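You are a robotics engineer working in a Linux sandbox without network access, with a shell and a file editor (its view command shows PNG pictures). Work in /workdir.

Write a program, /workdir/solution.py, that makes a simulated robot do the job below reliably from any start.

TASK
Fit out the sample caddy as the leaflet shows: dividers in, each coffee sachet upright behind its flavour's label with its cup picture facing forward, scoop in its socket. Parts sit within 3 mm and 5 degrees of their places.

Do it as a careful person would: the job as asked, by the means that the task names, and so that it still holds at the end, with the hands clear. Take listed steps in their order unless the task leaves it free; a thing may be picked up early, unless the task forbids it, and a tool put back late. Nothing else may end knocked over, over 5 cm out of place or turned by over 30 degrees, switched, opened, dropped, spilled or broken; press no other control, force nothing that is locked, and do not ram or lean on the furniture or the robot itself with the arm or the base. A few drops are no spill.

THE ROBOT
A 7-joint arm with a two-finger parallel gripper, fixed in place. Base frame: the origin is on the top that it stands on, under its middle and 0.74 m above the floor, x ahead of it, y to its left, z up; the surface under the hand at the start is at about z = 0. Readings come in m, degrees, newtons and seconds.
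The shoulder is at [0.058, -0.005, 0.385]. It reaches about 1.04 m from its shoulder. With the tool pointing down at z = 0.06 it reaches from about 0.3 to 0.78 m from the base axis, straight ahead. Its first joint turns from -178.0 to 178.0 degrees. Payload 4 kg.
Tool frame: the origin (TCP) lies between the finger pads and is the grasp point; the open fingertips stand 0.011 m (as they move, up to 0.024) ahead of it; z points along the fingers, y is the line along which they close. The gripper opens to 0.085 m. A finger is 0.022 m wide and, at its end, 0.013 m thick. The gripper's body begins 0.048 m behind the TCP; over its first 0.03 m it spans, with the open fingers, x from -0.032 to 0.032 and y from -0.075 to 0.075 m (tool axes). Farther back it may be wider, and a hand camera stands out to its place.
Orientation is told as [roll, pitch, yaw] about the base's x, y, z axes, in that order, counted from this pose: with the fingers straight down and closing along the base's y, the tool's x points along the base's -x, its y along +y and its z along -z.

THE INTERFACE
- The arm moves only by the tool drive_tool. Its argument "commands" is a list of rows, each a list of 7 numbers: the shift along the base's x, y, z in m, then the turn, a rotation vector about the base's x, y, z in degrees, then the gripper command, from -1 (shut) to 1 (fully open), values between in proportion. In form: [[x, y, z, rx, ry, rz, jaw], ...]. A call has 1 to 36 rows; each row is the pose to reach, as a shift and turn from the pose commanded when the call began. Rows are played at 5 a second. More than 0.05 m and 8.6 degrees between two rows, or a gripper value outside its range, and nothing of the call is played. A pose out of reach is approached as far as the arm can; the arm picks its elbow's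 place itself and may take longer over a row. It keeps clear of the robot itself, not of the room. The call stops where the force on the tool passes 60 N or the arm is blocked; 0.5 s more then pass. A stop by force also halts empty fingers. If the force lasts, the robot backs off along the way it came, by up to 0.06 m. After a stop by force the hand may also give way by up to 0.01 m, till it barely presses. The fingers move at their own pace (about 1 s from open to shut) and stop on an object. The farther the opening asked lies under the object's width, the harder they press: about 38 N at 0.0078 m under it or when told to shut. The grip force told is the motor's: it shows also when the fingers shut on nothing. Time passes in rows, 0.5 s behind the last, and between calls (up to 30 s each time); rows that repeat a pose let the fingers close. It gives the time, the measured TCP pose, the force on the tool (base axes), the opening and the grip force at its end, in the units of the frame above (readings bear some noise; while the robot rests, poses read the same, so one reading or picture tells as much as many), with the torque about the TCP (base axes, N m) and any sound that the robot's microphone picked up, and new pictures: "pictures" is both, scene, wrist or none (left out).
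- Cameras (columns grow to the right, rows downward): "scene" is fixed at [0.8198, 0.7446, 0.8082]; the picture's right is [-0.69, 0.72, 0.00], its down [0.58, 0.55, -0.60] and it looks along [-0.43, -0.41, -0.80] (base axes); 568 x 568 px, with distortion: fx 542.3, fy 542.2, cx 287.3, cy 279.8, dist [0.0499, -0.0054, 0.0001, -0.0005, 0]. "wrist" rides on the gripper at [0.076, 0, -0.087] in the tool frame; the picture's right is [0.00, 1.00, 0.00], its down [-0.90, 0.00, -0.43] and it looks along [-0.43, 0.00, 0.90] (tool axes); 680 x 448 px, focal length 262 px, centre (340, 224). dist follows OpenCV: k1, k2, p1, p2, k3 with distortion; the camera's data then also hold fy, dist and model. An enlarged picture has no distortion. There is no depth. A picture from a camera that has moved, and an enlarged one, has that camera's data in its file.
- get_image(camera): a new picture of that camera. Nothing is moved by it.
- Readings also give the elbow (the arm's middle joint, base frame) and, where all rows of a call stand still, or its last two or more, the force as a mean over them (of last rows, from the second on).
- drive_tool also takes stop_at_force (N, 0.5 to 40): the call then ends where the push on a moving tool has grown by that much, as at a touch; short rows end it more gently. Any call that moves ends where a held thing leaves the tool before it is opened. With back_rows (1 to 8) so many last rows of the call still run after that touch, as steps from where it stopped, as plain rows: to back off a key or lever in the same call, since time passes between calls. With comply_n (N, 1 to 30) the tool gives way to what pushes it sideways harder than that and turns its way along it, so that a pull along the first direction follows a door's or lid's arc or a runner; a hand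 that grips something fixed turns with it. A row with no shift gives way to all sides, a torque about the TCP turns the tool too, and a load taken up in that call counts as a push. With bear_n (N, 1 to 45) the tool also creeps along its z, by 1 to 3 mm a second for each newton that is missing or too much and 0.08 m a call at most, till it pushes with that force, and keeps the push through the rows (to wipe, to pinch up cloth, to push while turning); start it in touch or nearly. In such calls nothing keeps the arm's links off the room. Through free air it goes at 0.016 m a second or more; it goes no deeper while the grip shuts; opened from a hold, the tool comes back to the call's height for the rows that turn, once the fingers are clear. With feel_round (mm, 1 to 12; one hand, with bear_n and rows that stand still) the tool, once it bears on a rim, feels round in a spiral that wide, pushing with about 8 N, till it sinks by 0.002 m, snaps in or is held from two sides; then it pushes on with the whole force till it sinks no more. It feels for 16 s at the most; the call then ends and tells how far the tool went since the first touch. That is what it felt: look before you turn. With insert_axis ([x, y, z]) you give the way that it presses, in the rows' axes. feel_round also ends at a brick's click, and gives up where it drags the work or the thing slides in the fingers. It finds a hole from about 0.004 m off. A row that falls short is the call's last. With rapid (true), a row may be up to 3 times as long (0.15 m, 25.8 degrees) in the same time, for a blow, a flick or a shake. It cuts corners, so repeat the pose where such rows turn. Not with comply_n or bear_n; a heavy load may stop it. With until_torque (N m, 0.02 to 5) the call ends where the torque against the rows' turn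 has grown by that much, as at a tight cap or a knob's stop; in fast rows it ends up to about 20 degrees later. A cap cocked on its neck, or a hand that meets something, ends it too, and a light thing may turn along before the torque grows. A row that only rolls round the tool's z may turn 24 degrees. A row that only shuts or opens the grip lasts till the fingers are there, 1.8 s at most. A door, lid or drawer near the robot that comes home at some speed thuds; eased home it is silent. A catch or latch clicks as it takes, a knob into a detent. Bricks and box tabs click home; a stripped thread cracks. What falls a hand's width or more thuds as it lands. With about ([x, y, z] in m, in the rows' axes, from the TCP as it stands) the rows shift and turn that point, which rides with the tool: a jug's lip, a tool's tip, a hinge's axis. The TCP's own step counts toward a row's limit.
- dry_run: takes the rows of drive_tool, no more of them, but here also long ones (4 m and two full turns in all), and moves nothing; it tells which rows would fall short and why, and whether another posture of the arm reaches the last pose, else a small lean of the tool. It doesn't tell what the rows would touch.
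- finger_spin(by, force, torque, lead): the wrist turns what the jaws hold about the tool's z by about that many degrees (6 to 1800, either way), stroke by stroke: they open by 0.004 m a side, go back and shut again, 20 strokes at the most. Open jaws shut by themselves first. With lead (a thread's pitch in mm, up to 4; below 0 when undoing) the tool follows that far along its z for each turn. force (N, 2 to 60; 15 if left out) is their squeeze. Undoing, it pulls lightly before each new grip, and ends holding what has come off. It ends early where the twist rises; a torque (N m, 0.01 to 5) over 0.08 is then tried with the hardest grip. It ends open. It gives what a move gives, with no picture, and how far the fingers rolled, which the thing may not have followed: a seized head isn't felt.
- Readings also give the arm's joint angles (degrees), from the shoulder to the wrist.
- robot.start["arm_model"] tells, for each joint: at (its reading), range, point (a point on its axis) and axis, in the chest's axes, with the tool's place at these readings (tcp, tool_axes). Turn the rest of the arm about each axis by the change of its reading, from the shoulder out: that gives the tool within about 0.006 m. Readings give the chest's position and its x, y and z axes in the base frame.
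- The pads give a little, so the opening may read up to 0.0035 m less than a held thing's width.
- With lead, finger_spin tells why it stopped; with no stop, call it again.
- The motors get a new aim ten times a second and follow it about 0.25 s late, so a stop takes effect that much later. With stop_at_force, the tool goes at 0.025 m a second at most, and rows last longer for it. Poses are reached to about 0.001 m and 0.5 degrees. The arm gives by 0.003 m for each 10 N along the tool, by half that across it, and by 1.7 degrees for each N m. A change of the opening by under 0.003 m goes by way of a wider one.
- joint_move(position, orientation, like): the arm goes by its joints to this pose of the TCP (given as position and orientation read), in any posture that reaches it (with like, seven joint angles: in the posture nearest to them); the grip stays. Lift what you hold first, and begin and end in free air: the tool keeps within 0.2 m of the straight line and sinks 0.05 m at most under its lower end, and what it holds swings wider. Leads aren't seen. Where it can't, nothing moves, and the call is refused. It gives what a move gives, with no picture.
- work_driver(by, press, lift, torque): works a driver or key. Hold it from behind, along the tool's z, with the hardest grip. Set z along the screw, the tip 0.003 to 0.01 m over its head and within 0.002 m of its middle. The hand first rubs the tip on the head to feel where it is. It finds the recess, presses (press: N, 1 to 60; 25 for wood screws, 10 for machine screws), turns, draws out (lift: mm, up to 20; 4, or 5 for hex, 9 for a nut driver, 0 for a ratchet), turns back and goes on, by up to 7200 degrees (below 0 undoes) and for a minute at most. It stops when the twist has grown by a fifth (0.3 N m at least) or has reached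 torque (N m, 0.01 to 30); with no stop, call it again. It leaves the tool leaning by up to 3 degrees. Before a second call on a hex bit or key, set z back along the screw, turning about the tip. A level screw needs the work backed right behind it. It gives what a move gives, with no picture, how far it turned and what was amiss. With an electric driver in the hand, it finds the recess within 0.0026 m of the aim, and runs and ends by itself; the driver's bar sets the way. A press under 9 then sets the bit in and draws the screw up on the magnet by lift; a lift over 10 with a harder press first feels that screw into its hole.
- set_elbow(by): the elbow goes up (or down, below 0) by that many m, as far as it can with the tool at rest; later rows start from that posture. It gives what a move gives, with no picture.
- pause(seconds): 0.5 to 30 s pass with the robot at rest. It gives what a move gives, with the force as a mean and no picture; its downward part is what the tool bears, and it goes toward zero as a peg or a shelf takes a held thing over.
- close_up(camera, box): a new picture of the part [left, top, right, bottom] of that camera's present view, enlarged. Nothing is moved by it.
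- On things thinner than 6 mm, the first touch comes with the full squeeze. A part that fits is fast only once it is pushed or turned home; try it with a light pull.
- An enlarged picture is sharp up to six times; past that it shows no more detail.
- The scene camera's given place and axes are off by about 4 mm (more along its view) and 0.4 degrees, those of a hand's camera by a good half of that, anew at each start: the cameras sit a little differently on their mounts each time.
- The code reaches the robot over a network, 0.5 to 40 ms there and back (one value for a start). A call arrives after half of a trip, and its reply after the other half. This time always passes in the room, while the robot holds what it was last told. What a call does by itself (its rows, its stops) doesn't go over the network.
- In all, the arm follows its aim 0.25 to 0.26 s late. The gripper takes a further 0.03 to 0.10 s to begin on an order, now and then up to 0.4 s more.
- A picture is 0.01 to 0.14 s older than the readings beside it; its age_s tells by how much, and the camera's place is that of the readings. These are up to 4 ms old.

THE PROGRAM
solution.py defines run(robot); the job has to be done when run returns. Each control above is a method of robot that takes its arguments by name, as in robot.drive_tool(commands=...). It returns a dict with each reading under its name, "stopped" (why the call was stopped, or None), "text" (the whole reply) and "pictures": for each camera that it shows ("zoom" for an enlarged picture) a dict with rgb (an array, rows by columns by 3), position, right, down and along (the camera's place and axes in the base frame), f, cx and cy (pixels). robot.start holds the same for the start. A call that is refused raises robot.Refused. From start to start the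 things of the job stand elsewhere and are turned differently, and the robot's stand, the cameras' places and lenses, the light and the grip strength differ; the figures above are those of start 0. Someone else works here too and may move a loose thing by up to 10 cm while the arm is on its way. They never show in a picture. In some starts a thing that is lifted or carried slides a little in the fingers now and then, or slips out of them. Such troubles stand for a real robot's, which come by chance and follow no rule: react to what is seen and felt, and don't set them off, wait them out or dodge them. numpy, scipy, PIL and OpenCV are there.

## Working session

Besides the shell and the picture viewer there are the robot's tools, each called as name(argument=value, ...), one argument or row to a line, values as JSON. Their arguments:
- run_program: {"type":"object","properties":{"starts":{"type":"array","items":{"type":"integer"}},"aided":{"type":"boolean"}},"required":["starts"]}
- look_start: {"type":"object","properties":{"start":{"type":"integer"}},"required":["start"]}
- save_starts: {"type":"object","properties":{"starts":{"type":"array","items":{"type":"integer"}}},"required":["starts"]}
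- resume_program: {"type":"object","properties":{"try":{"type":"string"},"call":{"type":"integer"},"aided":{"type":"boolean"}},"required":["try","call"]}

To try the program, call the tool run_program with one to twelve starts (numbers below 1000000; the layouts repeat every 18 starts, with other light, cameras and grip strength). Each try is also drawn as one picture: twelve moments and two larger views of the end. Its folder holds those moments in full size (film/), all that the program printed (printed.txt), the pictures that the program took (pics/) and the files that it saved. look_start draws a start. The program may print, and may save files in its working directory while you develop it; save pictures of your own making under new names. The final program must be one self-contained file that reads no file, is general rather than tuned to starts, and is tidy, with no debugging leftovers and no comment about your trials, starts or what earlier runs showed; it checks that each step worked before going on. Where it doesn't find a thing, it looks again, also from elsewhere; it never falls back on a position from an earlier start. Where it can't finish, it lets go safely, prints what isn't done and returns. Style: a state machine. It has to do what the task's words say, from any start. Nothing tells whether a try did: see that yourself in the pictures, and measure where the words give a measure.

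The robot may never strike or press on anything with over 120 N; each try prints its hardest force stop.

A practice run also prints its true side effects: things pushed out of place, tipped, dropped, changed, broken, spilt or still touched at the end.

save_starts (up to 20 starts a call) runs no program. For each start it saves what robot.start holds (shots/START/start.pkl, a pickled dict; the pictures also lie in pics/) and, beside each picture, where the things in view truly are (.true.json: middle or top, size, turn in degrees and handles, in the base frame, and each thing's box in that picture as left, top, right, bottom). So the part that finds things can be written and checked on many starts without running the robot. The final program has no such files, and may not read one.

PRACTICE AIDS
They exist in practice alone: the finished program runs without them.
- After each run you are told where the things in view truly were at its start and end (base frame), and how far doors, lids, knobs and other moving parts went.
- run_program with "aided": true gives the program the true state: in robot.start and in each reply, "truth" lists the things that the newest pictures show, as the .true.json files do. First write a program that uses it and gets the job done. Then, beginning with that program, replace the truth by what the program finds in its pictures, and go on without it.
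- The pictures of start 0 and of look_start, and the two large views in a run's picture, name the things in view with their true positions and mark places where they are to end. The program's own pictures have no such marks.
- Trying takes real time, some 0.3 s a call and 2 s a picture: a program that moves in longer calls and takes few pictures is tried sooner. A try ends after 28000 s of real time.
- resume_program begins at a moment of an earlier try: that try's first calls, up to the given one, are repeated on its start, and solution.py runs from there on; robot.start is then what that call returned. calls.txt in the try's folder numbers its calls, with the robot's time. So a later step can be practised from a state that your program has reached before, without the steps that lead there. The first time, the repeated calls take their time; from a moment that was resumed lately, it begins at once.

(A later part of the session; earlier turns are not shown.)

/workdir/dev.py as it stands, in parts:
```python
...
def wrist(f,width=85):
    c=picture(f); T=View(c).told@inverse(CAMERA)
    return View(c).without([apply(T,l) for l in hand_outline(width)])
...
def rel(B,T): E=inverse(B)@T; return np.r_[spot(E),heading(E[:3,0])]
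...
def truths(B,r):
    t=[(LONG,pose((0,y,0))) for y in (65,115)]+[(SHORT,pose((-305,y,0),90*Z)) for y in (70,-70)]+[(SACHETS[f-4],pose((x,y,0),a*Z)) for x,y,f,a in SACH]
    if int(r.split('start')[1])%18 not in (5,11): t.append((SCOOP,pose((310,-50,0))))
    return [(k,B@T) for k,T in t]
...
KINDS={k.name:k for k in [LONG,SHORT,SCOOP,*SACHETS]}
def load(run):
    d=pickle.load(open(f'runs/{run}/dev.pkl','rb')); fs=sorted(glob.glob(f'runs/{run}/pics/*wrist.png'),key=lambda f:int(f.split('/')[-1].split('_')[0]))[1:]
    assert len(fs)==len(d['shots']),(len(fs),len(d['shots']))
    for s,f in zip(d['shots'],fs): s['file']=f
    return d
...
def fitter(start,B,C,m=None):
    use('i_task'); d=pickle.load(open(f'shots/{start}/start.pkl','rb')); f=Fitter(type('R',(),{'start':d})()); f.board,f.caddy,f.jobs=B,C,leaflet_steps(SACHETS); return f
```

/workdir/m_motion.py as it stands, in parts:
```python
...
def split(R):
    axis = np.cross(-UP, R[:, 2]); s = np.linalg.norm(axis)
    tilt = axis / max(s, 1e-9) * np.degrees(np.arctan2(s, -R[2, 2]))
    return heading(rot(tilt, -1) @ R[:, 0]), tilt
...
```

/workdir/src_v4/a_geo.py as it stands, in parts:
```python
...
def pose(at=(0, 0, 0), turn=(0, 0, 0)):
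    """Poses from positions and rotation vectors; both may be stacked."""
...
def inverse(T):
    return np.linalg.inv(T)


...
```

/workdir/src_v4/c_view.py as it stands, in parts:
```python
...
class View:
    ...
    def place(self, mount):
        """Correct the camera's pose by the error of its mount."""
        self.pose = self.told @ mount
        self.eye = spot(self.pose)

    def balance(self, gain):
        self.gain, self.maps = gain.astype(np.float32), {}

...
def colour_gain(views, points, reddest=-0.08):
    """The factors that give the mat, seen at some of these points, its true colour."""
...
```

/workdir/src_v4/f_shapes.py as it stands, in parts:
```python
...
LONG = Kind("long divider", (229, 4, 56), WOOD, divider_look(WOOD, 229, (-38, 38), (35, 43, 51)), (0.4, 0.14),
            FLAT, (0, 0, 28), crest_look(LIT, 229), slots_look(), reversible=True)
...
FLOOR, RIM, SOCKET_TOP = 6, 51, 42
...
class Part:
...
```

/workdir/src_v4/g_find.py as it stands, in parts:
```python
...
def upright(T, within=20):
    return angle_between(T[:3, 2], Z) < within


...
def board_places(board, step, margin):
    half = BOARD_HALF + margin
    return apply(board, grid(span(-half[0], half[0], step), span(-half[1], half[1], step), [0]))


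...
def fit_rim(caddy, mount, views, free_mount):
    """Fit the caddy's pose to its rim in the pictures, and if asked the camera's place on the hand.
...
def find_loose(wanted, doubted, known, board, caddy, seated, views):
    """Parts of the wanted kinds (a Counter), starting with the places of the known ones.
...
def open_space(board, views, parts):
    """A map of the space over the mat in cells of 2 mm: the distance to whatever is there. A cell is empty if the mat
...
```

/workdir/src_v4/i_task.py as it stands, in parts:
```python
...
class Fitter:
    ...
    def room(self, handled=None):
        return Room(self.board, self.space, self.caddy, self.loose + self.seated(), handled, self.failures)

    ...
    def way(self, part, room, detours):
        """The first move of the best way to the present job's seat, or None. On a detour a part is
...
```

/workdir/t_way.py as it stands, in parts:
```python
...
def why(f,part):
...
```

run_program(
  starts=[2004,2005,2006,2007,2008,2009,2010,2011],
)

```text
start 2004: the program ran to its end; ended at 988 s after 559 calls; force stops 0; side effects: none; picture: runs/037_start2004/film.png
truly, at the start (base frame, m): long divider middle [0.36, 0.295, 0.036], turned 180.0 degrees; long divider middle [0.36, 0.245, 0.036], turned 180.0 degrees; short divider middle [0.665, 0.43, 0.036], turned -90.0 degrees; short divider middle [0.665, 0.29, 0.036], turned -90.0 degrees; medium roast sachet middle [0.565, 0.25, 0.058], turned 180.0 degrees; medium roast sachet middle [0.145, 0.415, 0.058], turned 180.0 degrees; medium roast sachet middle [0.565, 0.415, 0.058], turned 0.0 degrees; chocolate sachet middle [0.565, 0.47, 0.058], turned 180.0 degrees; chocolate sachet middle [0.145, 0.36, 0.058], turned 0.0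 degrees; chocolate sachet middle [0.565, 0.305, 0.058], turned 180.0 degrees; vanilla nut sachet middle [0.565, 0.36, 0.058], turned 180.0 degrees; vanilla nut sachet middle [0.145, 0.305, 0.058], turned 180.0 degrees; vanilla nut sachet middle [0.145, 0.47, 0.058], turned 180.0 degrees; coffee scoop middle [0.05, 0.407, 0.063], turned 180.0 degrees; caddy leaflet middle [0.417, 0.032, 0.133], turned -173.0 degrees
truly, at the end (base frame, m): long divider middle [0.365, 0.422, 0.042], turned -180.0 degrees; long divider middle [0.365, 0.449, 0.042], turned -180.0 degrees; short divider middle [0.327, 0.435, 0.042], turned 90.0 degrees; short divider middle [0.403, 0.436, 0.042], turned -90.0 degrees; medium roast sachet middle [0.442, 0.436, 0.064], turned -180.0 degrees; medium roast sachet middle [0.44, 0.41, 0.064], turned -180.0 degrees; medium roast sachet middle [0.44, 0.462, 0.064], turned -180.0 degrees; chocolate sachet middle [0.366, 0.437, 0.064], turned 180.0 degrees; chocolate sachet middle [0.367, 0.462, 0.064], turned -180.0 degrees; chocolate sachet middle [0.365, 0.408, 0.064], turned -180.0 degrees; vanilla nut sachet middle [0.288, 0.411, 0.064], turned -180.0 degrees; vanilla nut sachet middle [0.289, 0.462, 0.064], turned -180.0 degrees; vanilla nut sachet middle [0.29, 0.436, 0.064], turned -180.0 degrees; coffee scoop middle [0.228, 0.433, 0.069], turned -180.0 degrees; sample caddy middle [0.349, 0.435, 0.034], turned -180.0 degrees; caddy board middle [0.36, 0.36, 0.019], turned 180.0 degrees

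start 2005: the program ran to its end; ended at 693 s after 411 calls; force stops 0; side effects: none; picture: runs/037_start2005/film.png
truly, at the start (base frame, m): long divider middle [0.31, 0.245, 0.036], turned 180.0 degrees; long divider middle [0.31, 0.195, 0.036], turned 180.0 degrees; short divider middle [0.615, 0.38, 0.036], turned -90.0 degrees; short divider middle [0.615, 0.24, 0.036], turned -90.0 degrees; medium roast sachet middle [0.515, 0.2, 0.058], turned 180.0 degrees; medium roast sachet middle [0.095, 0.365, 0.058], turned 180.0 degrees; medium roast sachet middle [0.515, 0.365, 0.058], turned 0.0 degrees; chocolate sachet middle [0.515, 0.42, 0.058], turned 180.0 degrees; chocolate sachet middle [0.095, 0.31, 0.058], turned 0.0 degrees; chocolate sachet middle [0.515, 0.255, 0.058], turned 180.0 degrees; vanilla nut sachet middle [0.515, 0.31, 0.058], turned 180.0 degrees; vanilla nut sachet middle [0.095, 0.255, 0.058], turned 180.0 degrees; vanilla nut sachet middle [0.095, 0.42, 0.058], turned 180.0 degrees; coffee scoop middle [0.0, 0.357, 0.063], turned 180.0 degrees; caddy leaflet middle [0.391, 0.012, 0.133], turned 176.0 degrees; caddy board middle [0.31, 0.31, 0.019], turned 180.0 degrees
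truly, at the end (base frame, m): long divider middle [0.314, 0.373, 0.042], turned -180.0 degrees; long divider middle [0.314, 0.398, 0.042], turned -180.0 degrees; short divider middle [0.352, 0.385, 0.042], turned -90.0 degrees; short divider middle [0.276, 0.385, 0.042], turned -90.0 degrees; medium roast sachet middle [0.392, 0.36, 0.064], turned -180.0 degrees; medium roast sachet middle [0.392, 0.412, 0.064], turned -180.0 degrees; medium roast sachet middle [0.39, 0.386, 0.064], turned 180.0 degrees; chocolate sachet middle [0.313, 0.387, 0.064], turned 180.0 degrees; chocolate sachet middle [0.315, 0.413, 0.064], turned -180.0 degrees; chocolate sachet middle [0.315, 0.361, 0.064], turned -180.0 degrees; vanilla nut sachet middle [0.238, 0.358, 0.064], turned -180.0 degrees; vanilla nut sachet middle [0.238, 0.409, 0.064], turned 180.0 degrees; vanilla nut sachet middle [0.239, 0.384, 0.064], turned 180.0 degrees; coffee scoop middle [0.178, 0.383, 0.069], turned 179.0 degrees; sample caddy middle [0.299, 0.385, 0.034], turned -180.0 degrees; caddy board middle [0.31, 0.31, 0.019], turned 180.0 degrees

start 2006: the program ran to its end; ended at 723 s after 436 calls; force stops 0; side effects: none; picture: runs/037_start2006/film.png
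truly, at the start (base frame, m): long divider middle [0.295, 0.44, 0.036], turned 90.0 degrees; long divider middle [0.245, 0.44, 0.036], turned 90.0 degrees; short divider middle [0.43, 0.135, 0.036], turned -180.0 degrees; short divider middle [0.29, 0.135, 0.036], turned -180.0 degrees; medium roast sachet middle [0.25, 0.235, 0.058], turned 90.0 degrees; medium roast sachet middle [0.415, 0.655, 0.058], turned 90.0 degrees; medium roast sachet middle [0.415, 0.235, 0.058], turned -90.0 degrees; chocolate sachet middle [0.47, 0.235, 0.058], turned 90.0 degrees; chocolate sachet middle [0.36, 0.655, 0.058], turned -90.0 degrees; chocolate sachet middle [0.305, 0.235, 0.058], turned 90.0 degrees; vanilla nut sachet middle [0.36, 0.235, 0.058], turned 90.0 degrees; vanilla nut sachet middle [0.305, 0.655, 0.058], turned 90.0 degrees; vanilla nut sachet middle [0.47, 0.655, 0.058], turned 90.0 degrees; coffee scoop middle [0.407, 0.75, 0.063], turned 90.0 degrees; sample caddy middle [0.435, 0.451, 0.034], turned 90.0 degrees; caddy board middle [0.36, 0.44, 0.019], turned 90.0 degrees
truly, at the end (base frame, m): long divider middle [0.422, 0.435, 0.042], turned 90.0 degrees; long divider middle [0.448, 0.434, 0.042], turned 90.0 degrees; short divider middle [0.435, 0.473, 0.042], turned -180.0 degrees; short divider middle [0.435, 0.397, 0.042], turned 180.0 degrees; medium roast sachet middle [0.435, 0.36, 0.064], turned 90.0 degrees; medium roast sachet middle [0.46, 0.357, 0.064], turned 91.0 degrees; medium roast sachet middle [0.408, 0.358, 0.064], turned 91.0 degrees; chocolate sachet middle [0.409, 0.436, 0.064], turned 90.0 degrees; chocolate sachet middle [0.46, 0.435, 0.064], turned 90.0 degrees; chocolate sachet middle [0.435, 0.436, 0.064], turned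 90.0 degrees; vanilla nut sachet middle [0.435, 0.511, 0.064], turned 90.0 degrees; vanilla nut sachet middle [0.408, 0.51, 0.064], turned 90.0 degrees; vanilla nut sachet middle [0.462, 0.51, 0.064], turned 90.0 degrees; coffee scoop middle [0.431, 0.573, 0.069], turned 90.0 degrees; sample caddy middle [0.435, 0.451, 0.034], turned 90.0 degrees; caddy board middle [0.36, 0.44, 0.019], turned 90.0 degrees

start 2007: the program ran to its end; ended at 591 s after 351 calls; force stops 0; side effects: none; picture: runs/037_start2007/film.png
truly, at the start (base frame, m): long divider middle [0.36, 0.295, 0.036], turned 180.0 degrees; long divider middle [0.36, 0.245, 0.036], turned 180.0 degrees; short divider middle [0.665, 0.43, 0.036], turned -90.0 degrees; short divider middle [0.665, 0.29, 0.036], turned -90.0 degrees; medium roast sachet middle [0.565, 0.25, 0.058], turned 180.0 degrees; medium roast sachet middle [0.145, 0.415, 0.058], turned 180.0 degrees; medium roast sachet middle [0.565, 0.415, 0.058], turned 0.0 degrees; chocolate sachet middle [0.565, 0.47, 0.058], turned 180.0 degrees; chocolate sachet middle [0.145, 0.36, 0.058], turned 0.0 degrees; chocolate sachet middle [0.565, 0.305, 0.058], turned 180.0 degrees; vanilla nut sachet middle [0.565, 0.36, 0.058], turned 180.0 degrees; vanilla nut sachet middle [0.145, 0.305, 0.058], turned 180.0 degrees; vanilla nut sachet middle [0.145, 0.47, 0.058], turned 180.0 degrees; coffee scoop middle [0.05, 0.407, 0.063], turned 180.0 degrees; caddy leaflet middle [0.469, 0.012, 0.133], turned 169.0 degrees
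truly, at the end (base frame, m): long divider middle [0.365, 0.423, 0.042], turned -180.0 degrees; long divider middle [0.365, 0.449, 0.042], turned -180.0 degrees; short divider middle [0.327, 0.435, 0.042], turned 90.0 degrees; short divider middle [0.403, 0.436, 0.042], turned -91.0 degrees; medium roast sachet middle [0.443, 0.437, 0.064], turned 180.0 degrees; medium roast sachet middle [0.441, 0.41, 0.064], turned -180.0 degrees; medium roast sachet middle [0.441, 0.463, 0.064], turned -180.0 degrees; chocolate sachet middle [0.366, 0.436, 0.064], turned -180.0 degrees; chocolate sachet middle [0.366, 0.462, 0.064], turned 180.0 degrees; chocolate sachet middle [0.364, 0.411, 0.064], turned 180.0 degrees; vanilla nut sachet middle [0.289, 0.41, 0.064], turned 180.0 degrees; vanilla nut sachet middle [0.29, 0.462, 0.064], turned -180.0 degrees; vanilla nut sachet middle [0.289, 0.436, 0.064], turned -179.0 degrees; coffee scoop middle [0.229, 0.432, 0.069], turned -180.0 degrees; sample caddy middle [0.349, 0.435, 0.034], turned -180.0 degrees; caddy board middle [0.36, 0.36, 0.019], turned 180.0 degrees

start 2008: the program ran to its end; ended at 326 s after 154 calls; force stops 0; side effects: none; picture: runs/037_start2008/film.png
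truly, at the start (base frame, m): long divider middle [0.295, 0.44, 0.036], turned 90.0 degrees; long divider middle [0.245, 0.44, 0.036], turned 90.0 degrees; short divider middle [0.43, 0.135, 0.036], turned -180.0 degrees; short divider middle [0.29, 0.135, 0.036], turned -180.0 degrees; medium roast sachet middle [0.25, 0.235, 0.058], turned 90.0 degrees; medium roast sachet middle [0.415, 0.655, 0.058], turned 90.0 degrees; medium roast sachet middle [0.415, 0.235, 0.058], turned -90.0 degrees; chocolate sachet middle [0.47, 0.235, 0.058], turned 90.0 degrees; chocolate sachet middle [0.36, 0.655, 0.058], turned -90.0 degrees; chocolate sachet middle [0.305, 0.235, 0.058], turned 90.0 degrees; vanilla nut sachet middle [0.36, 0.235, 0.058], turned 90.0 degrees; vanilla nut sachet middle [0.305, 0.655, 0.058], turned 90.0 degrees; vanilla nut sachet middle [0.47, 0.655, 0.058], turned 90.0 degrees; coffee scoop middle [0.407, 0.75, 0.063], turned 90.0 degrees; sample caddy middle [0.435, 0.451, 0.034], turned 90.0 degrees; caddy board middle [0.36, 0.44, 0.019], turned 90.0 degrees
truly, at the end (base frame, m): long divider middle [0.318, 0.439, 0.019], turned 90.0 degrees; long divider middle [0.422, 0.436, 0.042], turned 90.0 degrees; short divider middle [0.43, 0.135, 0.036], turned -180.0 degrees; short divider middle [0.29, 0.135, 0.036], turned -180.0 degrees; medium roast sachet middle [0.25, 0.235, 0.058], turned 90.0 degrees; medium roast sachet middle [0.415, 0.655, 0.058], turned 90.0 degrees; medium roast sachet middle [0.415, 0.235, 0.058], turned -90.0 degrees; chocolate sachet middle [0.47, 0.235, 0.058], turned 90.0 degrees; chocolate sachet middle [0.36, 0.655, 0.058], turned -90.0 degrees; chocolate sachet middle [0.305, 0.235, 0.058], turned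 90.0 degrees; vanilla nut sachet middle [0.36, 0.235, 0.058], turned 90.0 degrees; vanilla nut sachet middle [0.305, 0.655, 0.058], turned 90.0 degrees; vanilla nut sachet middle [0.47, 0.655, 0.058], turned 90.0 degrees; coffee scoop middle [0.407, 0.75, 0.063], turned 90.0 degrees; sample caddy middle [0.435, 0.451, 0.034], turned 90.0 degrees; caddy board middle [0.36, 0.44, 0.019], turned 90.0 degrees
Not done: long divider in the front grooves.
Not done: short divider in the left slots.
Not done: short divider in the right slots.
Not done: medium roast sachet in the back row.
Not done: chocolate sachet in the back row.
Not done: vanilla nut sachet in the back row.
Not done: medium roast sachet in the middle row.
Not done: chocolate sachet in the middle row.
Not done: vanilla nut sachet in the middle row.
Not done: medium roast sachet in the front row.
Not done: chocolate sachet in the front row.
Not done: vanilla nut sachet in the front row.
Not done: scoop in the socket.

start 2009: the program ran to its end; ended at 809 s after 434 calls; force stops 0; side effects: none; picture: runs/037_start2009/film.png
truly, at the start (base frame, m): long divider middle [0.295, 0.44, 0.036], turned 90.0 degrees; long divider middle [0.245, 0.44, 0.036], turned 90.0 degrees; short divider middle [0.43, 0.135, 0.036], turned -180.0 degrees; short divider middle [0.29, 0.135, 0.036], turned -180.0 degrees; medium roast sachet middle [0.25, 0.235, 0.058], turned 90.0 degrees; medium roast sachet middle [0.415, 0.655, 0.058], turned 90.0 degrees; medium roast sachet middle [0.415, 0.235, 0.058], turned -90.0 degrees; chocolate sachet middle [0.47, 0.235, 0.058], turned 90.0 degrees; chocolate sachet middle [0.36, 0.655, 0.058], turned -90.0 degrees; chocolate sachet middle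 [0.305, 0.235, 0.058], turned 90.0 degrees; vanilla nut sachet middle [0.36, 0.235, 0.058], turned 90.0 degrees; vanilla nut sachet middle [0.305, 0.655, 0.058], turned 90.0 degrees; vanilla nut sachet middle [0.47, 0.655, 0.058], turned 90.0 degrees; coffee scoop middle [0.409, 0.725, 0.017], turned -78.0 degrees
truly, at the end (base frame, m): long divider middle [0.421, 0.435, 0.042], turned 90.0 degrees; long divider middle [0.447, 0.435, 0.042], turned 90.0 degrees; short divider middle [0.435, 0.396, 0.042], turned -180.0 degrees; short divider middle [0.434, 0.473, 0.042], turned -179.0 degrees; medium roast sachet middle [0.46, 0.359, 0.064], turned 90.0 degrees; medium roast sachet middle [0.434, 0.358, 0.064], turned 90.0 degrees; chocolate sachet middle [0.408, 0.434, 0.064], turned 90.0 degrees; chocolate sachet middle [0.46, 0.436, 0.064], turned 90.0 degrees; chocolate sachet middle [0.434, 0.434, 0.064], turned 90.0 degrees; vanilla nut sachet middle [0.434, 0.51, 0.064], turned 91.0 degrees; vanilla nut sachet middle [0.407, 0.511, 0.064], turned 90.0 degrees; vanilla nut sachet middle [0.461, 0.51, 0.064], turned 90.0 degrees; coffee scoop middle [0.43, 0.571, 0.069], turned 91.0 degrees; sample caddy middle [0.434, 0.451, 0.034], turned 90.0 degrees; caddy board middle [0.36, 0.44, 0.019], turned 90.0 degrees

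start 2010: the program ran to its end; ended at 644 s after 374 calls; force stops 0; side effects: none; picture: runs/037_start2010/film.png
truly, at the start (base frame, m): long divider middle [0.392, 0.025, 0.036], turned 135.0 degrees; long divider middle [0.357, -0.011, 0.036], turned 135.0 degrees; short divider middle [0.704, -0.095, 0.036], turned -135.0 degrees; short divider middle [0.605, -0.194, 0.036], turned -135.0 degrees; medium roast sachet middle [0.506, -0.152, 0.058], turned 135.0 degrees; medium roast sachet middle [0.325, 0.262, 0.058], turned 135.0 degrees; medium roast sachet middle [0.622, -0.035, 0.058], turned -45.0 degrees; chocolate sachet middle [0.661, 0.004, 0.058], turned 135.0 degrees; chocolate sachet middle [0.286, 0.223, 0.058], turned -45.0 degrees; chocolate sachet middle [0.544, -0.113, 0.058], turned 135.0 degrees; vanilla nut sachet middle [0.583, -0.074, 0.058], turned 135.0 degrees; vanilla nut sachet middle [0.247, 0.184, 0.058], turned 135.0 degrees; vanilla nut sachet middle [0.364, 0.301, 0.058], turned 135.0 degrees; coffee scoop middle [0.253, 0.323, 0.063], turned 135.0 degrees; sample caddy middle [0.484, 0.132, 0.034], turned 135.0 degrees; caddy board middle [0.438, 0.071, 0.019], turned 135.0 degrees
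truly, at the end (base frame, m): long divider middle [0.486, 0.111, 0.042], turned 135.0 degrees; long divider middle [0.505, 0.13, 0.042], turned 135.0 degrees; short divider middle [0.469, 0.147, 0.042], turned -135.0 degrees; short divider middle [0.522, 0.094, 0.042], turned -136.0 degrees; medium roast sachet middle [0.531, 0.049, 0.064], turned 135.0 degrees; medium roast sachet middle [0.568, 0.085, 0.064], turned 135.0 degrees; medium roast sachet middle [0.549, 0.068, 0.064], turned 135.0 degrees; chocolate sachet middle [0.476, 0.101, 0.064], turned 135.0 degrees; chocolate sachet middle [0.515, 0.138, 0.064], turned 135.0 degrees; chocolate sachet middle [0.496, 0.122, 0.064], turned 135.0 degrees; vanilla nut sachet middle [0.424, 0.155, 0.064], turned 135.0 degrees; vanilla nut sachet middle [0.461, 0.192, 0.064], turned 135.0 degrees; vanilla nut sachet middle [0.442, 0.174, 0.064], turned 136.0 degrees; coffee scoop middle [0.396, 0.215, 0.069], turned 135.0 degrees; sample caddy middle [0.484, 0.131, 0.034], turned 135.0 degrees; caddy board middle [0.438, 0.071, 0.019], turned 135.0 degrees

start 2011: the program ran to its end; ended at 561 s after 311 calls; force stops 0; side effects: none; picture: runs/037_start2011/film.png
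truly, at the start (base frame, m): long divider middle [0.295, 0.44, 0.036], turned 90.0 degrees; long divider middle [0.245, 0.44, 0.036], turned 90.0 degrees; short divider middle [0.43, 0.135, 0.036], turned -180.0 degrees; short divider middle [0.29, 0.135, 0.036], turned -180.0 degrees; medium roast sachet middle [0.25, 0.235, 0.058], turned 90.0 degrees; medium roast sachet middle [0.415, 0.655, 0.058], turned 90.0 degrees; medium roast sachet middle [0.415, 0.235, 0.058], turned -90.0 degrees; chocolate sachet middle [0.47, 0.235, 0.058], turned 90.0 degrees; chocolate sachet middle [0.36, 0.655, 0.058], turned -90.0 degrees; chocolate sachet middle [0.305, 0.235, 0.058], turned 90.0 degrees; vanilla nut sachet middle [0.36, 0.235, 0.058], turned 90.0 degrees; vanilla nut sachet middle [0.305, 0.655, 0.058], turned 90.0 degrees; vanilla nut sachet middle [0.47, 0.655, 0.058], turned 90.0 degrees; coffee scoop middle [0.407, 0.75, 0.063], turned 90.0 degrees
truly, at the end (base frame, m): long divider middle [0.422, 0.436, 0.042], turned 90.0 degrees; long divider middle [0.448, 0.436, 0.042], turned 90.0 degrees; short divider middle [0.435, 0.398, 0.042], turned 180.0 degrees; short divider middle [0.435, 0.474, 0.042], turned -180.0 degrees; medium roast sachet middle [0.409, 0.359, 0.064], turned 90.0 degrees; medium roast sachet middle [0.46, 0.359, 0.064], turned 90.0 degrees; medium roast sachet middle [0.434, 0.358, 0.064], turned 90.0 degrees; chocolate sachet middle [0.408, 0.436, 0.064], turned 90.0 degrees; chocolate sachet middle [0.459, 0.435, 0.064], turned 90.0 degrees; chocolate sachet middle [0.435, 0.436, 0.064], turned 90.0 degrees; vanilla nut sachet middle [0.434, 0.51, 0.064], turned 90.0 degrees; vanilla nut sachet middle [0.409, 0.511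, 0.064], turned 90.0 degrees; vanilla nut sachet middle [0.46, 0.512, 0.064], turned 90.0 degrees; coffee scoop middle [0.432, 0.572, 0.069], turned 91.0 degrees; sample caddy middle [0.435, 0.451, 0.034], turned 90.0 degrees; caddy board middle [0.36, 0.44, 0.019], turned 90.0 degrees
```

```bash
cd /workdir; ls runs/037_start2008/pics | grep png | tr '\n' ' '; echo; ls runs/037_start2009/pics | grep png | tail -6; sed -n '55,75p' runs/037_start2008/calls.txt | tr '\n' ';'; tail -3 runs/037_start2008/calls.txt; cat dev.py | head -30; cat t_way.py | head -40; grep -n "def find_loose" -B75 -A45 src/g_find.py
```

```text
000_scene.png 000_wrist.png 001_scene.png 004_wrist.png 007_wrist.png 009_wrist.png 011_wrist.png 014_wrist.png 016_wrist.png 018_wrist.png 021_wrist.png 024_wrist.png 026_wrist.png 029_wrist.png 032_wrist.png 044_wrist.png 047_wrist.png 049_wrist.png 052_wrist.png 055_wrist.png 057_wrist.png 060_wrist.png 062_wrist.png 064_wrist.png 067_wrist.png 069_wrist.png 071_wrist.png 074_wrist.png 076_wrist.png 079_wrist.png 082_wrist.png 091_wrist.png 102_wrist.png 105_wrist.png 107_wrist.png 109_wrist.png 112_wrist.png 114_wrist.png 116_wrist.png 118_wrist.png 120_wrist.png 123_wrist.png 125_wrist.png 127_wrist.png 131_wrist.png 133_wrist.png 135_wrist.png 137_wrist.png 140_wrist.png 142_wrist.png 144_wrist.png 146_wrist.png 149_wrist.png 151_wrist.png 153_wrist.png 157_wrist.png 159_wrist.png 161_wrist.png 163_wrist.png 165_wrist.png 168_wrist.png 170_wrist.png 172_wrist.png 174_wrist.png 177_wrist.png 179_wrist.png 
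438_wrist.png
440_wrist.png
442_wrist.png
453_wrist.png
469_wrist.png
480_wrist.png
55 93.4 s get_image;56 95.5 s drive_tool;57 95.5 s get_image;58 97.7 s drive_tool;59 97.7 s get_image;60 106.1 s drive_tool;61 106.2 s get_image;62 110.2 s drive_tool;63 110.2 s get_image;64 113.8 s drive_tool;65 113.8 s get_image;66 147.1 s drive_tool;67 147.2 s get_image;68 150.7 s drive_tool;69 152.6 s drive_tool;70 153.9 s drive_tool;71 155.3 s drive_tool;72 157.6 s drive_tool;73 159.6 s drive_tool;74 160.8 s drive_tool;75 160.9 s get_image;152 312.2 s drive_tool
153 312.2 s get_image
154 325.7 s drive_tool
import glob,pickle,json,time,sys
from PIL import Image
from mont import mont
def use(*fs):
    for f in fs: exec(compile(open(f'src/{f}.py').read(),f,'exec'),globals())
use('a_geo','c_view','d_match','e_arm','f_shapes','g_find')
np.set_printoptions(suppress=True,precision=2,linewidth=170)
def picture(f):
    c=json.load(open(f.replace('.png','.json'))); c['rgb']=np.array(Image.open(f).convert('RGB')); return c
def wrist(f,width=85):
    c=picture(f); T=View(c).told@inverse(CAMERA)
    return View(c).without([apply(T,l) for l in hand_outline(width)])
def survey(run):
    B=np.load(run+'/board.npy')@pose((0,0,8)); vs=[wrist(f) for f in sorted(glob.glob(run+'/pics/*wrist.png'))[1:]]
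    return B,vs
def shown(v):
    im=np.clip(v.rgb*v.gain,0,255); im[v.clear==0]=im[v.clear==0]*.6+[60,0,60]; return im.astype('u1')
SACH=[(-205,110,4,0),(-205,55,5,0),(-205,0,6,0),(-205,-55,4,180),(-205,-110,5,0),(215,55,6,0),(215,0,5,180),(215,-55,4,0),(215,-110,6,0)]
def rel(B,T): E=inverse(B)@T; return np.r_[spot(E),heading(E[:3,0])]
def prepared(r):
    B,vs=survey(r); g=colour_gain(vs,board_places(B,10,-5))
    for v in vs: v.balance(g)
    C=find_caddy(B,vs[:6]); C,m,n=fit_rim(C,np.eye(4),vs,True)
    for v in vs: v.place(m)
    return B,vs,C,m,n
def truths(B,r):
    t=[(LONG,pose((0,y,0))) for y in (65,115)]+[(SHORT,pose((-305,y,0),90*Z)) for y in (70,-70)]+[(SACHETS[f-4],pose((x,y,0),a*Z)) for x,y,f,a in SACH]
    if int(r.split('start')[1])%18 not in (5,11): t.append((SCOOP,pose((310,-50,0))))
    return [(k,B@T) for k,T in t]
def outside_caddy(C,P,m=0):
exec(open('t_surv.py').read().split("if __name__")[0])
def state(run,k):
    d,groups=surveys(run); g=groups[k]; views=[view_of(d,s) for s in g]
    f=fitter(int(run.split('start')[1])%18,d['board'],d['caddy']); 
    for j,x in zip(f.jobs,g[0]['done']): j.done=x
    f.loose=[Part(KINDS[n],T) for n,T in g[-1]['loose']]; f.views=views; f.fresh=True
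    f.space=open_space(f.board,views,[p for p in f.loose if not upright(p.pose)])
    return d,f
def why(f,part):
    room=f.room(part); arm=f.arm
    print(part.kind.name,spot(inverse(f.board)@part.pose,part.kind.middle).round(),'axis',(inverse(f.board)@part.pose)[:3,2].round(2),'base',spot(part.pose).round())
    for stand in (True,False):
      for g in grips(part,stand):
        tools=part.pose@g.tools
        if not len(tools): print('  none'); continue
        strain=np.max([arm.strain(T) for T in (tools,moved(tools,70*Z),tools@pose(-35*Z))],axis=0); able=(strain<1)&(tools[:,2,2]<-0.45)
        def gap(r): return np.min([r.clearance(tools[able]@pose(-b*Z),hand_points(g.opening)) for b in (0,18)],axis=0) if able.any() else np.array([-99.])
        r2=copy(room); r2.space=None; r3=copy(room); r3.things=[]; r4=copy(r2); r4.things=[]
        print('  ',stand,'open',g.opening,'n',len(tools),'able',able.sum(),'gap all %.1f nomat %.1f nothings %.1f bare %.1f'%tuple(gap(r).max() for r in (room,r2,r3,r4)),'free',(gap(room)>0).sum())
if __name__=='__main__':
  for a in sys.argv[1:]:
    run,k=a.split(':'); d,f=state(run,int(k))
    for p in f.loose:
        if not upright(p.pose,1):
            why(f,p); f.job=[j for j in f.jobs if j.kind is p.kind][-1]; w=f.way(p,f.room(p),2); print('   way',w and (rel(f.board,w.target).round(),round(w.cost)))
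214-    """How surely the pictures show this part at T."""
215-    return score(kind.look, T[None], views, 2)[0] / kind.usual[0]
216-
217-
218-def settle(kind, T, views, reach):
219-    """The pose near T that fits the pictures best, for a part that stands."""
220-    free = np.array((1, 1, 0, 0, 0, 100 / (max(kind.length, 50) - 20)))
221-    for spread, scales in ((reach, (4, 2)), (reach / 4, (2, 1))):
222-        T = refine(kind.look, T, views, spread * free * (max(kind.length / 40, 1), 1, 1, 1, 1, 1), scales)
223-    return polish(kind.look, T, views, free * (2.5, 1.5, 1.5, 1.5, 1.5, 1.5))
224-
225-
226-def seen_at(kind, seat, views):
227-    """The pose of such a part that the pictures show at this seat in the caddy, the right way round, or None."""
228-    near = seat @ pose(grid(span(-3, 3, 1.5), span(-3, 3, 0.6), [0]))
229-    right, wrong = (score(kind.crest, near @ turned(Z, turn), views, 1.5) for turn in (0, 180))
230-    if right.max() > 0.45 * kind.usual[1] and (kind.reversible or right.max() > wrong.max()):
231-        return polish(kind.crest, near[right.argmax()], views, (2.5, 1.5, 0, 0, 0, 3))
232-    return None
233-
234-
235-def lettering(T, view):
236-    """The pattern of light and dark on the front of a sachet at T."""
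237-    light = np.nan_to_num(view.colours(*view.pixels(apply(T, LETTERING))[:2]).sum(axis=-1))
238-    return unit(light - light.mean(axis=-1, keepdims=True))
239-
240-
241-def offset_by_lettering(T, view, pattern):
242-    """How far along its width a sachet stands from T, or None. Its side edges don't show against its like."""
243-    shifts = span(-7, 7, 0.25)
244-    match = lettering(T @ pose(grid(shifts, span(-0.6, 0.6, 0.3), [0])), view) @ pattern
245-    match = match.reshape(len(shifts), -1).max(axis=1)
246-    return shifts[match.argmax()] if match.max() > 0.6 else None
247-
248-
249-def apart(part, others):
250-    """Whether the part takes up a place of its own."""
251-    body = apply(part.pose, part.kind.body)
252-    return all(distance_to(other.kind.solid, other.pose, body).clip(-1, 4).mean() > 3.3 for other in others)
253-
254-
255-def surest(guesses, wanted):
256-    """The best of the rated parts: no more of a kind than wanted, and no two in one place."""
257-    found = []
258-    for value, part in sorted(guesses, key=lambda guess: -guess[0]):
259-        room = wanted[part.kind] - sum(other.kind is part.kind for _, other in found)
260-        if value > 0.4 and room and apart(part, [other for _, other in found]):
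261-            found.append((value, part))
262-    return found
263-
264-
265-def solids(parts):
266-    return [(part.kind.solid, part.pose) for part in parts]
267-
268-
269-def find_one(kind, hints, board, caddy, others, views):
270-    """One more part of this kind in any pose (a list of one, or empty), near the hinted poses or anywhere.
271-    A wooden part is first sought beside the caddy, whose own wood is easily taken for it."""
272-    taken, fits = [(CADDY_WALLS, caddy), *solids(others)], []
273-    seen = [view.among(taken) for view in views]
274-    beside = [view.without(apply(caddy, grid(*zip(*box))) for box in CADDY_SOLID) for view in seen]
275-
276-    def fit(starts, pictures):
277-        for value, part in (fit_freely(kind, T, pictures) for T in starts):
278-            sunk = np.mean(distance_to(CADDY_SOLID, caddy, apply(part.pose, kind.body)) < 2)
279-            if apart(part, others) and supported(kind, part.pose, taken) and (kind in SACHETS or sunk < 0.5):
280-                fits.append((value, part))
281-        return any(value > 0.9 for value, _ in fits)
282-
283-    for pictures in [seen] if kind in SACHETS else [beside, seen]:
284-        if fit(hints, pictures) or fit(find_fallen(kind, board, pictures, taken), pictures):
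285-            break
286-    return [part for value, part in surest(fits, Counter([kind])) if value > 0.55]
287-
288-
289:def find_loose(wanted, doubted, known, board, caddy, seated, views):
290-    """Parts of the wanted kinds (a Counter), starting with the places of the known ones.
291-    Those that aren't seen standing, and all of a doubted kind, are sought in any pose."""
292-    guesses = [Part(part.kind, settle(part.kind, part.pose, views, 2)) for part in known if upright(part.pose, 1)]
293-    guesses = [(quality(part.kind, part.pose, views), part) for part in guesses]
294-    for group in ([LONG], SACHETS, [SHORT], [SCOOP]):
295-        sure = [part for value, part in surest(guesses, wanted) if value > 0.65]
296-        for kind, count in (wanted - Counter(part.kind for part in sure)).items():
297-            if kind in group:
298-                guesses += [(quality(kind, T, views), Part(kind, T)) for T in find_standing(
299-                    kind, board_places(board, 3, 0), views, [(CADDY_SOLID, caddy), *solids(sure)], count + 2)]
300-    standing = [part for _, part in surest(guesses, wanted)]
301-    found = [part for part in standing if part.kind is not doubted]
302-    if doubted is SCOOP:
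303-        in_socket = max(caddy @ pose(SOCKET) @ turned(Z, np.arange(0, 360, 10)), key=lambda T: quality(SCOOP, T, views))
304-        found += [Part(SCOOP, in_socket)] * int(quality(SCOOP, in_socket, views) > 0.5)
305-    for kind in (wanted - Counter(part.kind for part in found)).elements():
306-        hints = [part.pose for part in standing + known if part.kind is kind and apart(part, found)]
307-        found += find_one(kind, hints, board, caddy, seated + found, views)
308-    return found
309-
310-
311-def open_space(board, views, parts):
312-    """A map of the space over the mat in cells of 2 mm: the distance to whatever is there. A cell is empty if the mat
313-    shows through it or through one below it. Of these parts only the shadows on the mat remain."""
314-    places = board_places(board, 2, 0).reshape(-1, int(np.ceil(BOARD_HALF[1])) + 1, 3)
315-    empty = np.stack([np.any([view.likeness(MAT, *view.pixels(places + height * Z)[:2]) > 0.5 for view in views], 0)
316-                      for height in span(0, CLUTTER, 2)], axis=-1)
317-    empty[:3] = empty[-3:] = empty[:, :3] = empty[:, -3:] = True
318-    for corners in (lump for part in parts for lump in part.lumps()):
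319-        cells = (apply(inverse(board), corners)[:, :2] + BOARD_HALF) / 2
320-        shadow = cv2.fillConvexPoly(np.zeros(places.shape[:2]), cv2.convexHull(np.int32(cells[:, ::-1].round())), 1)
321-        empty[cv2.dilate(shadow, np.ones((3, 3))) > 0, 1] = True
322-    return 2 * distance_transform_edt(np.logical_or.accumulate(empty, axis=-1)) - 1
323-
324-
```

View /workdir/runs/037_start2008/film.png

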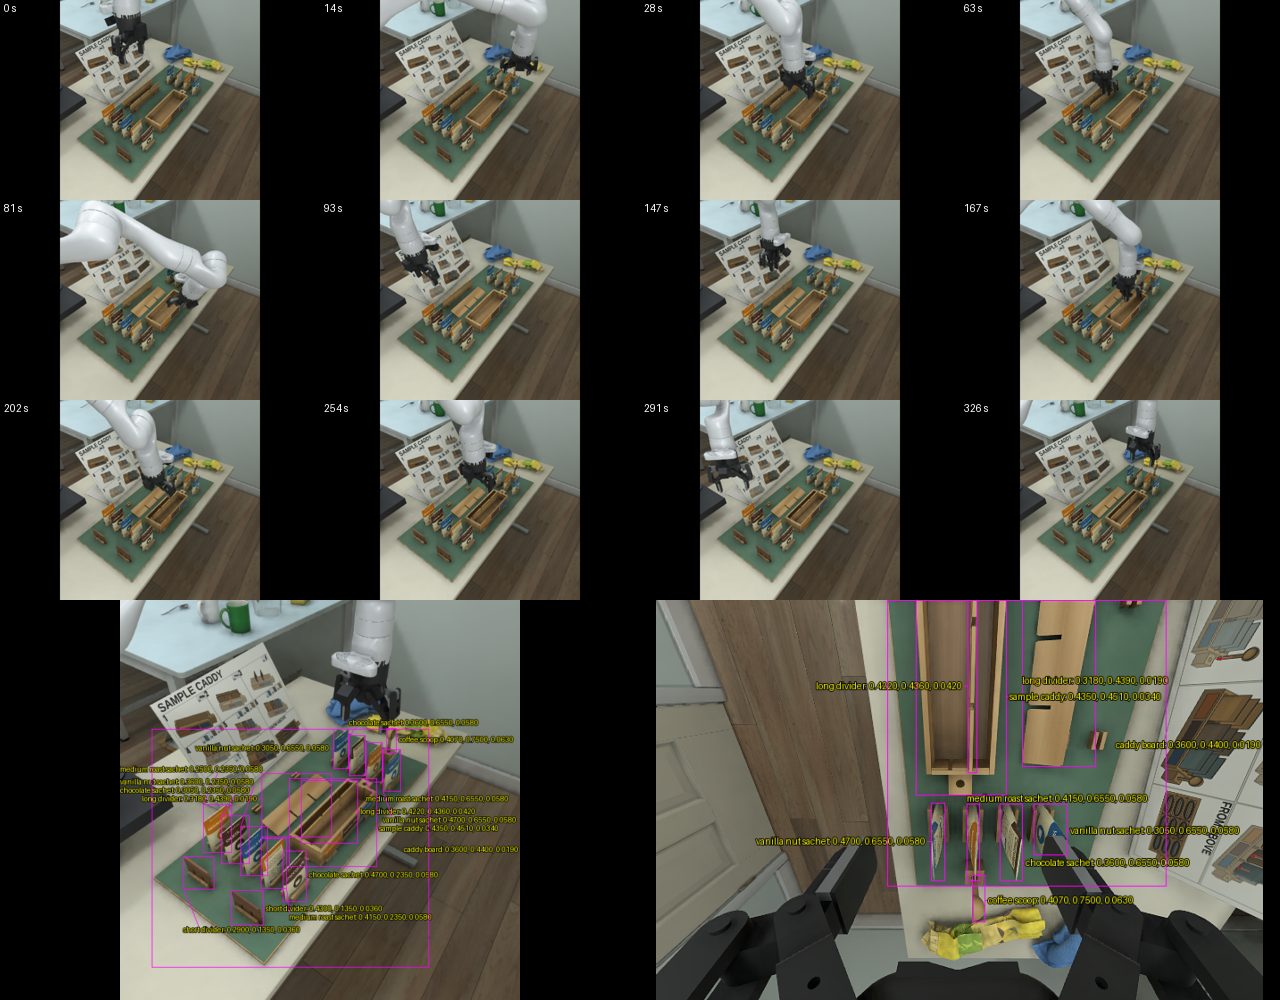

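View /workdir/runs/037_start2009/film.png

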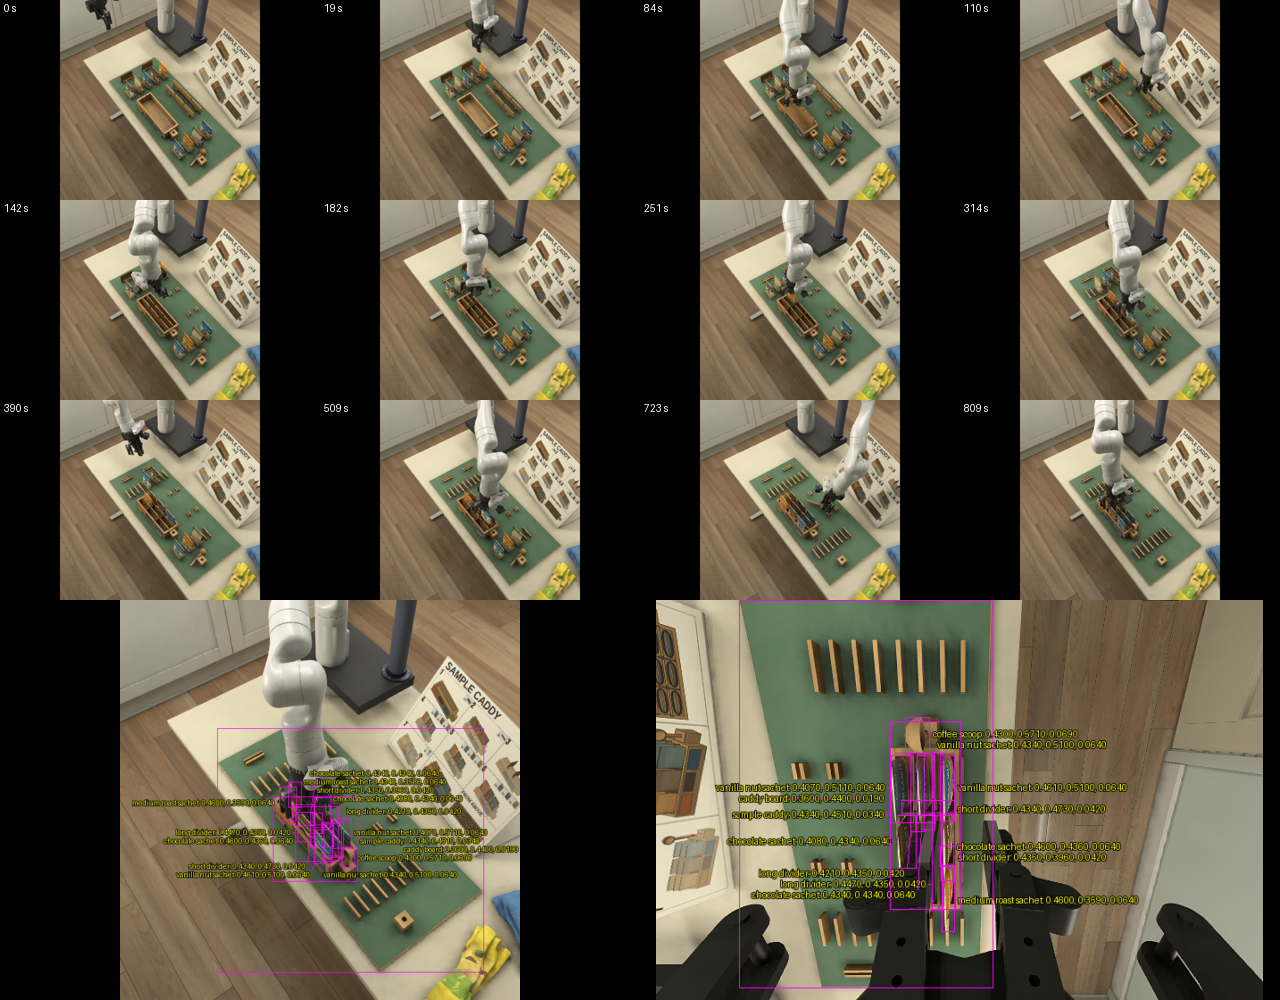

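```bash
cd /workdir && sed -n '1,200p' t_surv.py | grep -n "def fitter" -A12; cat > t_2008.py <<'EOF'
exec(open('t_way.py').read().split("if __name__=='__main__':\n  for a")[0])
import os
r='runs/037_start2008/pics/'
if not os.path.exists('s2008.pkl'):
    out=[]
    for ids in ([102,105,107,109,112,114,116,118,120,123,125,127],[131,133,135,137,140,142,144,146,149,151,153]):
        ids=ids[-11:]
        vs=[wrist(r+'%03d_wrist.png'%i) for i in ids]
        B=pose((360,440,8),90*Z); g=colour_gain(vs,board_places(B,10,-20))
        for v in vs: v.balance(g)
        C,m,n=fit_rim(B@pose((-5,-75,0)),np.eye(4),vs,True)
        for v in vs: v.place(m)
        seated=[Part(LONG,C@pose((0,13,FLOOR)))]
        known=[Part(k,T) for k,T in truths(B,'start2008')][2:]
        loose=find_loose(Counter([LONG]+[p.kind for p in known]),LONG,known,B,C,seated,vs)
        sp=open_space(B,vs,[p for p in loose if not upright(p.pose)])
        out.append((B,C,[(p.kind.name,p.pose) for p in loose],sp))
    pickle.dump(out,open('s2008.pkl','wb'))
for B,C,loose,sp in pickle.load(open('s2008.pkl','rb')):
    f=fitter(10,B,C); f.jobs[0].done=True; f.loose=[Part(KINDS[n],T) for n,T in loose]; f.space=sp; f.fresh=True; f.job=f.jobs[1]
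    for p in f.loose:
        if p.kind is LONG:
            print((inverse(B)@p.pose).round(2)); why(f,p); w=f.way(p,f.room(p),2); print('way',w and (rel(f.board,w.target).round(),round(w.cost)))
EOF
time timeout 200 python3 t_2008.py; python3 - <<'EOF'
from PIL import Image
a=[Image.open(f'/workdir/runs/{p}_wrist.png').convert('RGB') for p in ('037_start2009/pics/453','037_start2009/pics/469','037_start2008/pics/149','037_start2008/pics/153')]
m=Image.new('RGB',(1360,896))
for i,x in enumerate(a): m.paste(x,(680*(i%2),448*(i//2)))
m.save('/workdir/pics/chk_2009.png')
EOF
```

```text
[[ 1.   -0.    0.   -0.33]
 [-0.   -0.32 -0.95 67.68]
 [ 0.    0.95 -0.32 20.73]
 [ 0.    0.    0.    1.  ]]
long divider [-0. 41. 12.] axis [ 0.   -0.95 -0.32] base [292. 440.  29.]
   True open 24 n 62 able 0 gap all -99.0 nomat -99.0 nothings -99.0 bare -99.0 free 0
   True open 72 n 362 able 258 gap all -1.0 nomat -0.2 nothings -1.0 bare 1.7 free 0
   False open 24 n 62 able 0 gap all -99.0 nomat -99.0 nothings -99.0 bare -99.0 free 0
   False open 72 n 362 able 258 gap all -1.0 nomat -0.2 nothings -1.0 bare 1.7 free 0
way None
[[-1.   -0.    0.   -0.25]
 [-0.    0.35 -0.94 67.49]
 [ 0.   -0.94 -0.35 22.4 ]
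 [ 0.    0.    0.    1.  ]]
long divider [-0. 41. 13.] axis [ 0.   -0.94 -0.35] base [293. 440.  30.]
   True open 24 n 62 able 0 gap all -99.0 nomat -99.0 nothings -99.0 bare -99.0 free 0
   True open 72 n 362 able 256 gap all -1.1 nomat -1.1 nothings -1.0 bare 1.6 free 0
   False open 24 n 62 able 0 gap all -99.0 nomat -99.0 nothings -99.0 bare -99.0 free 0
   False open 72 n 362 able 256 gap all -1.1 nomat -1.1 nothings -1.0 bare 1.6 free 0
way None
real	0m51.707s
user	1m17.751s
sys	0m1.942s
```

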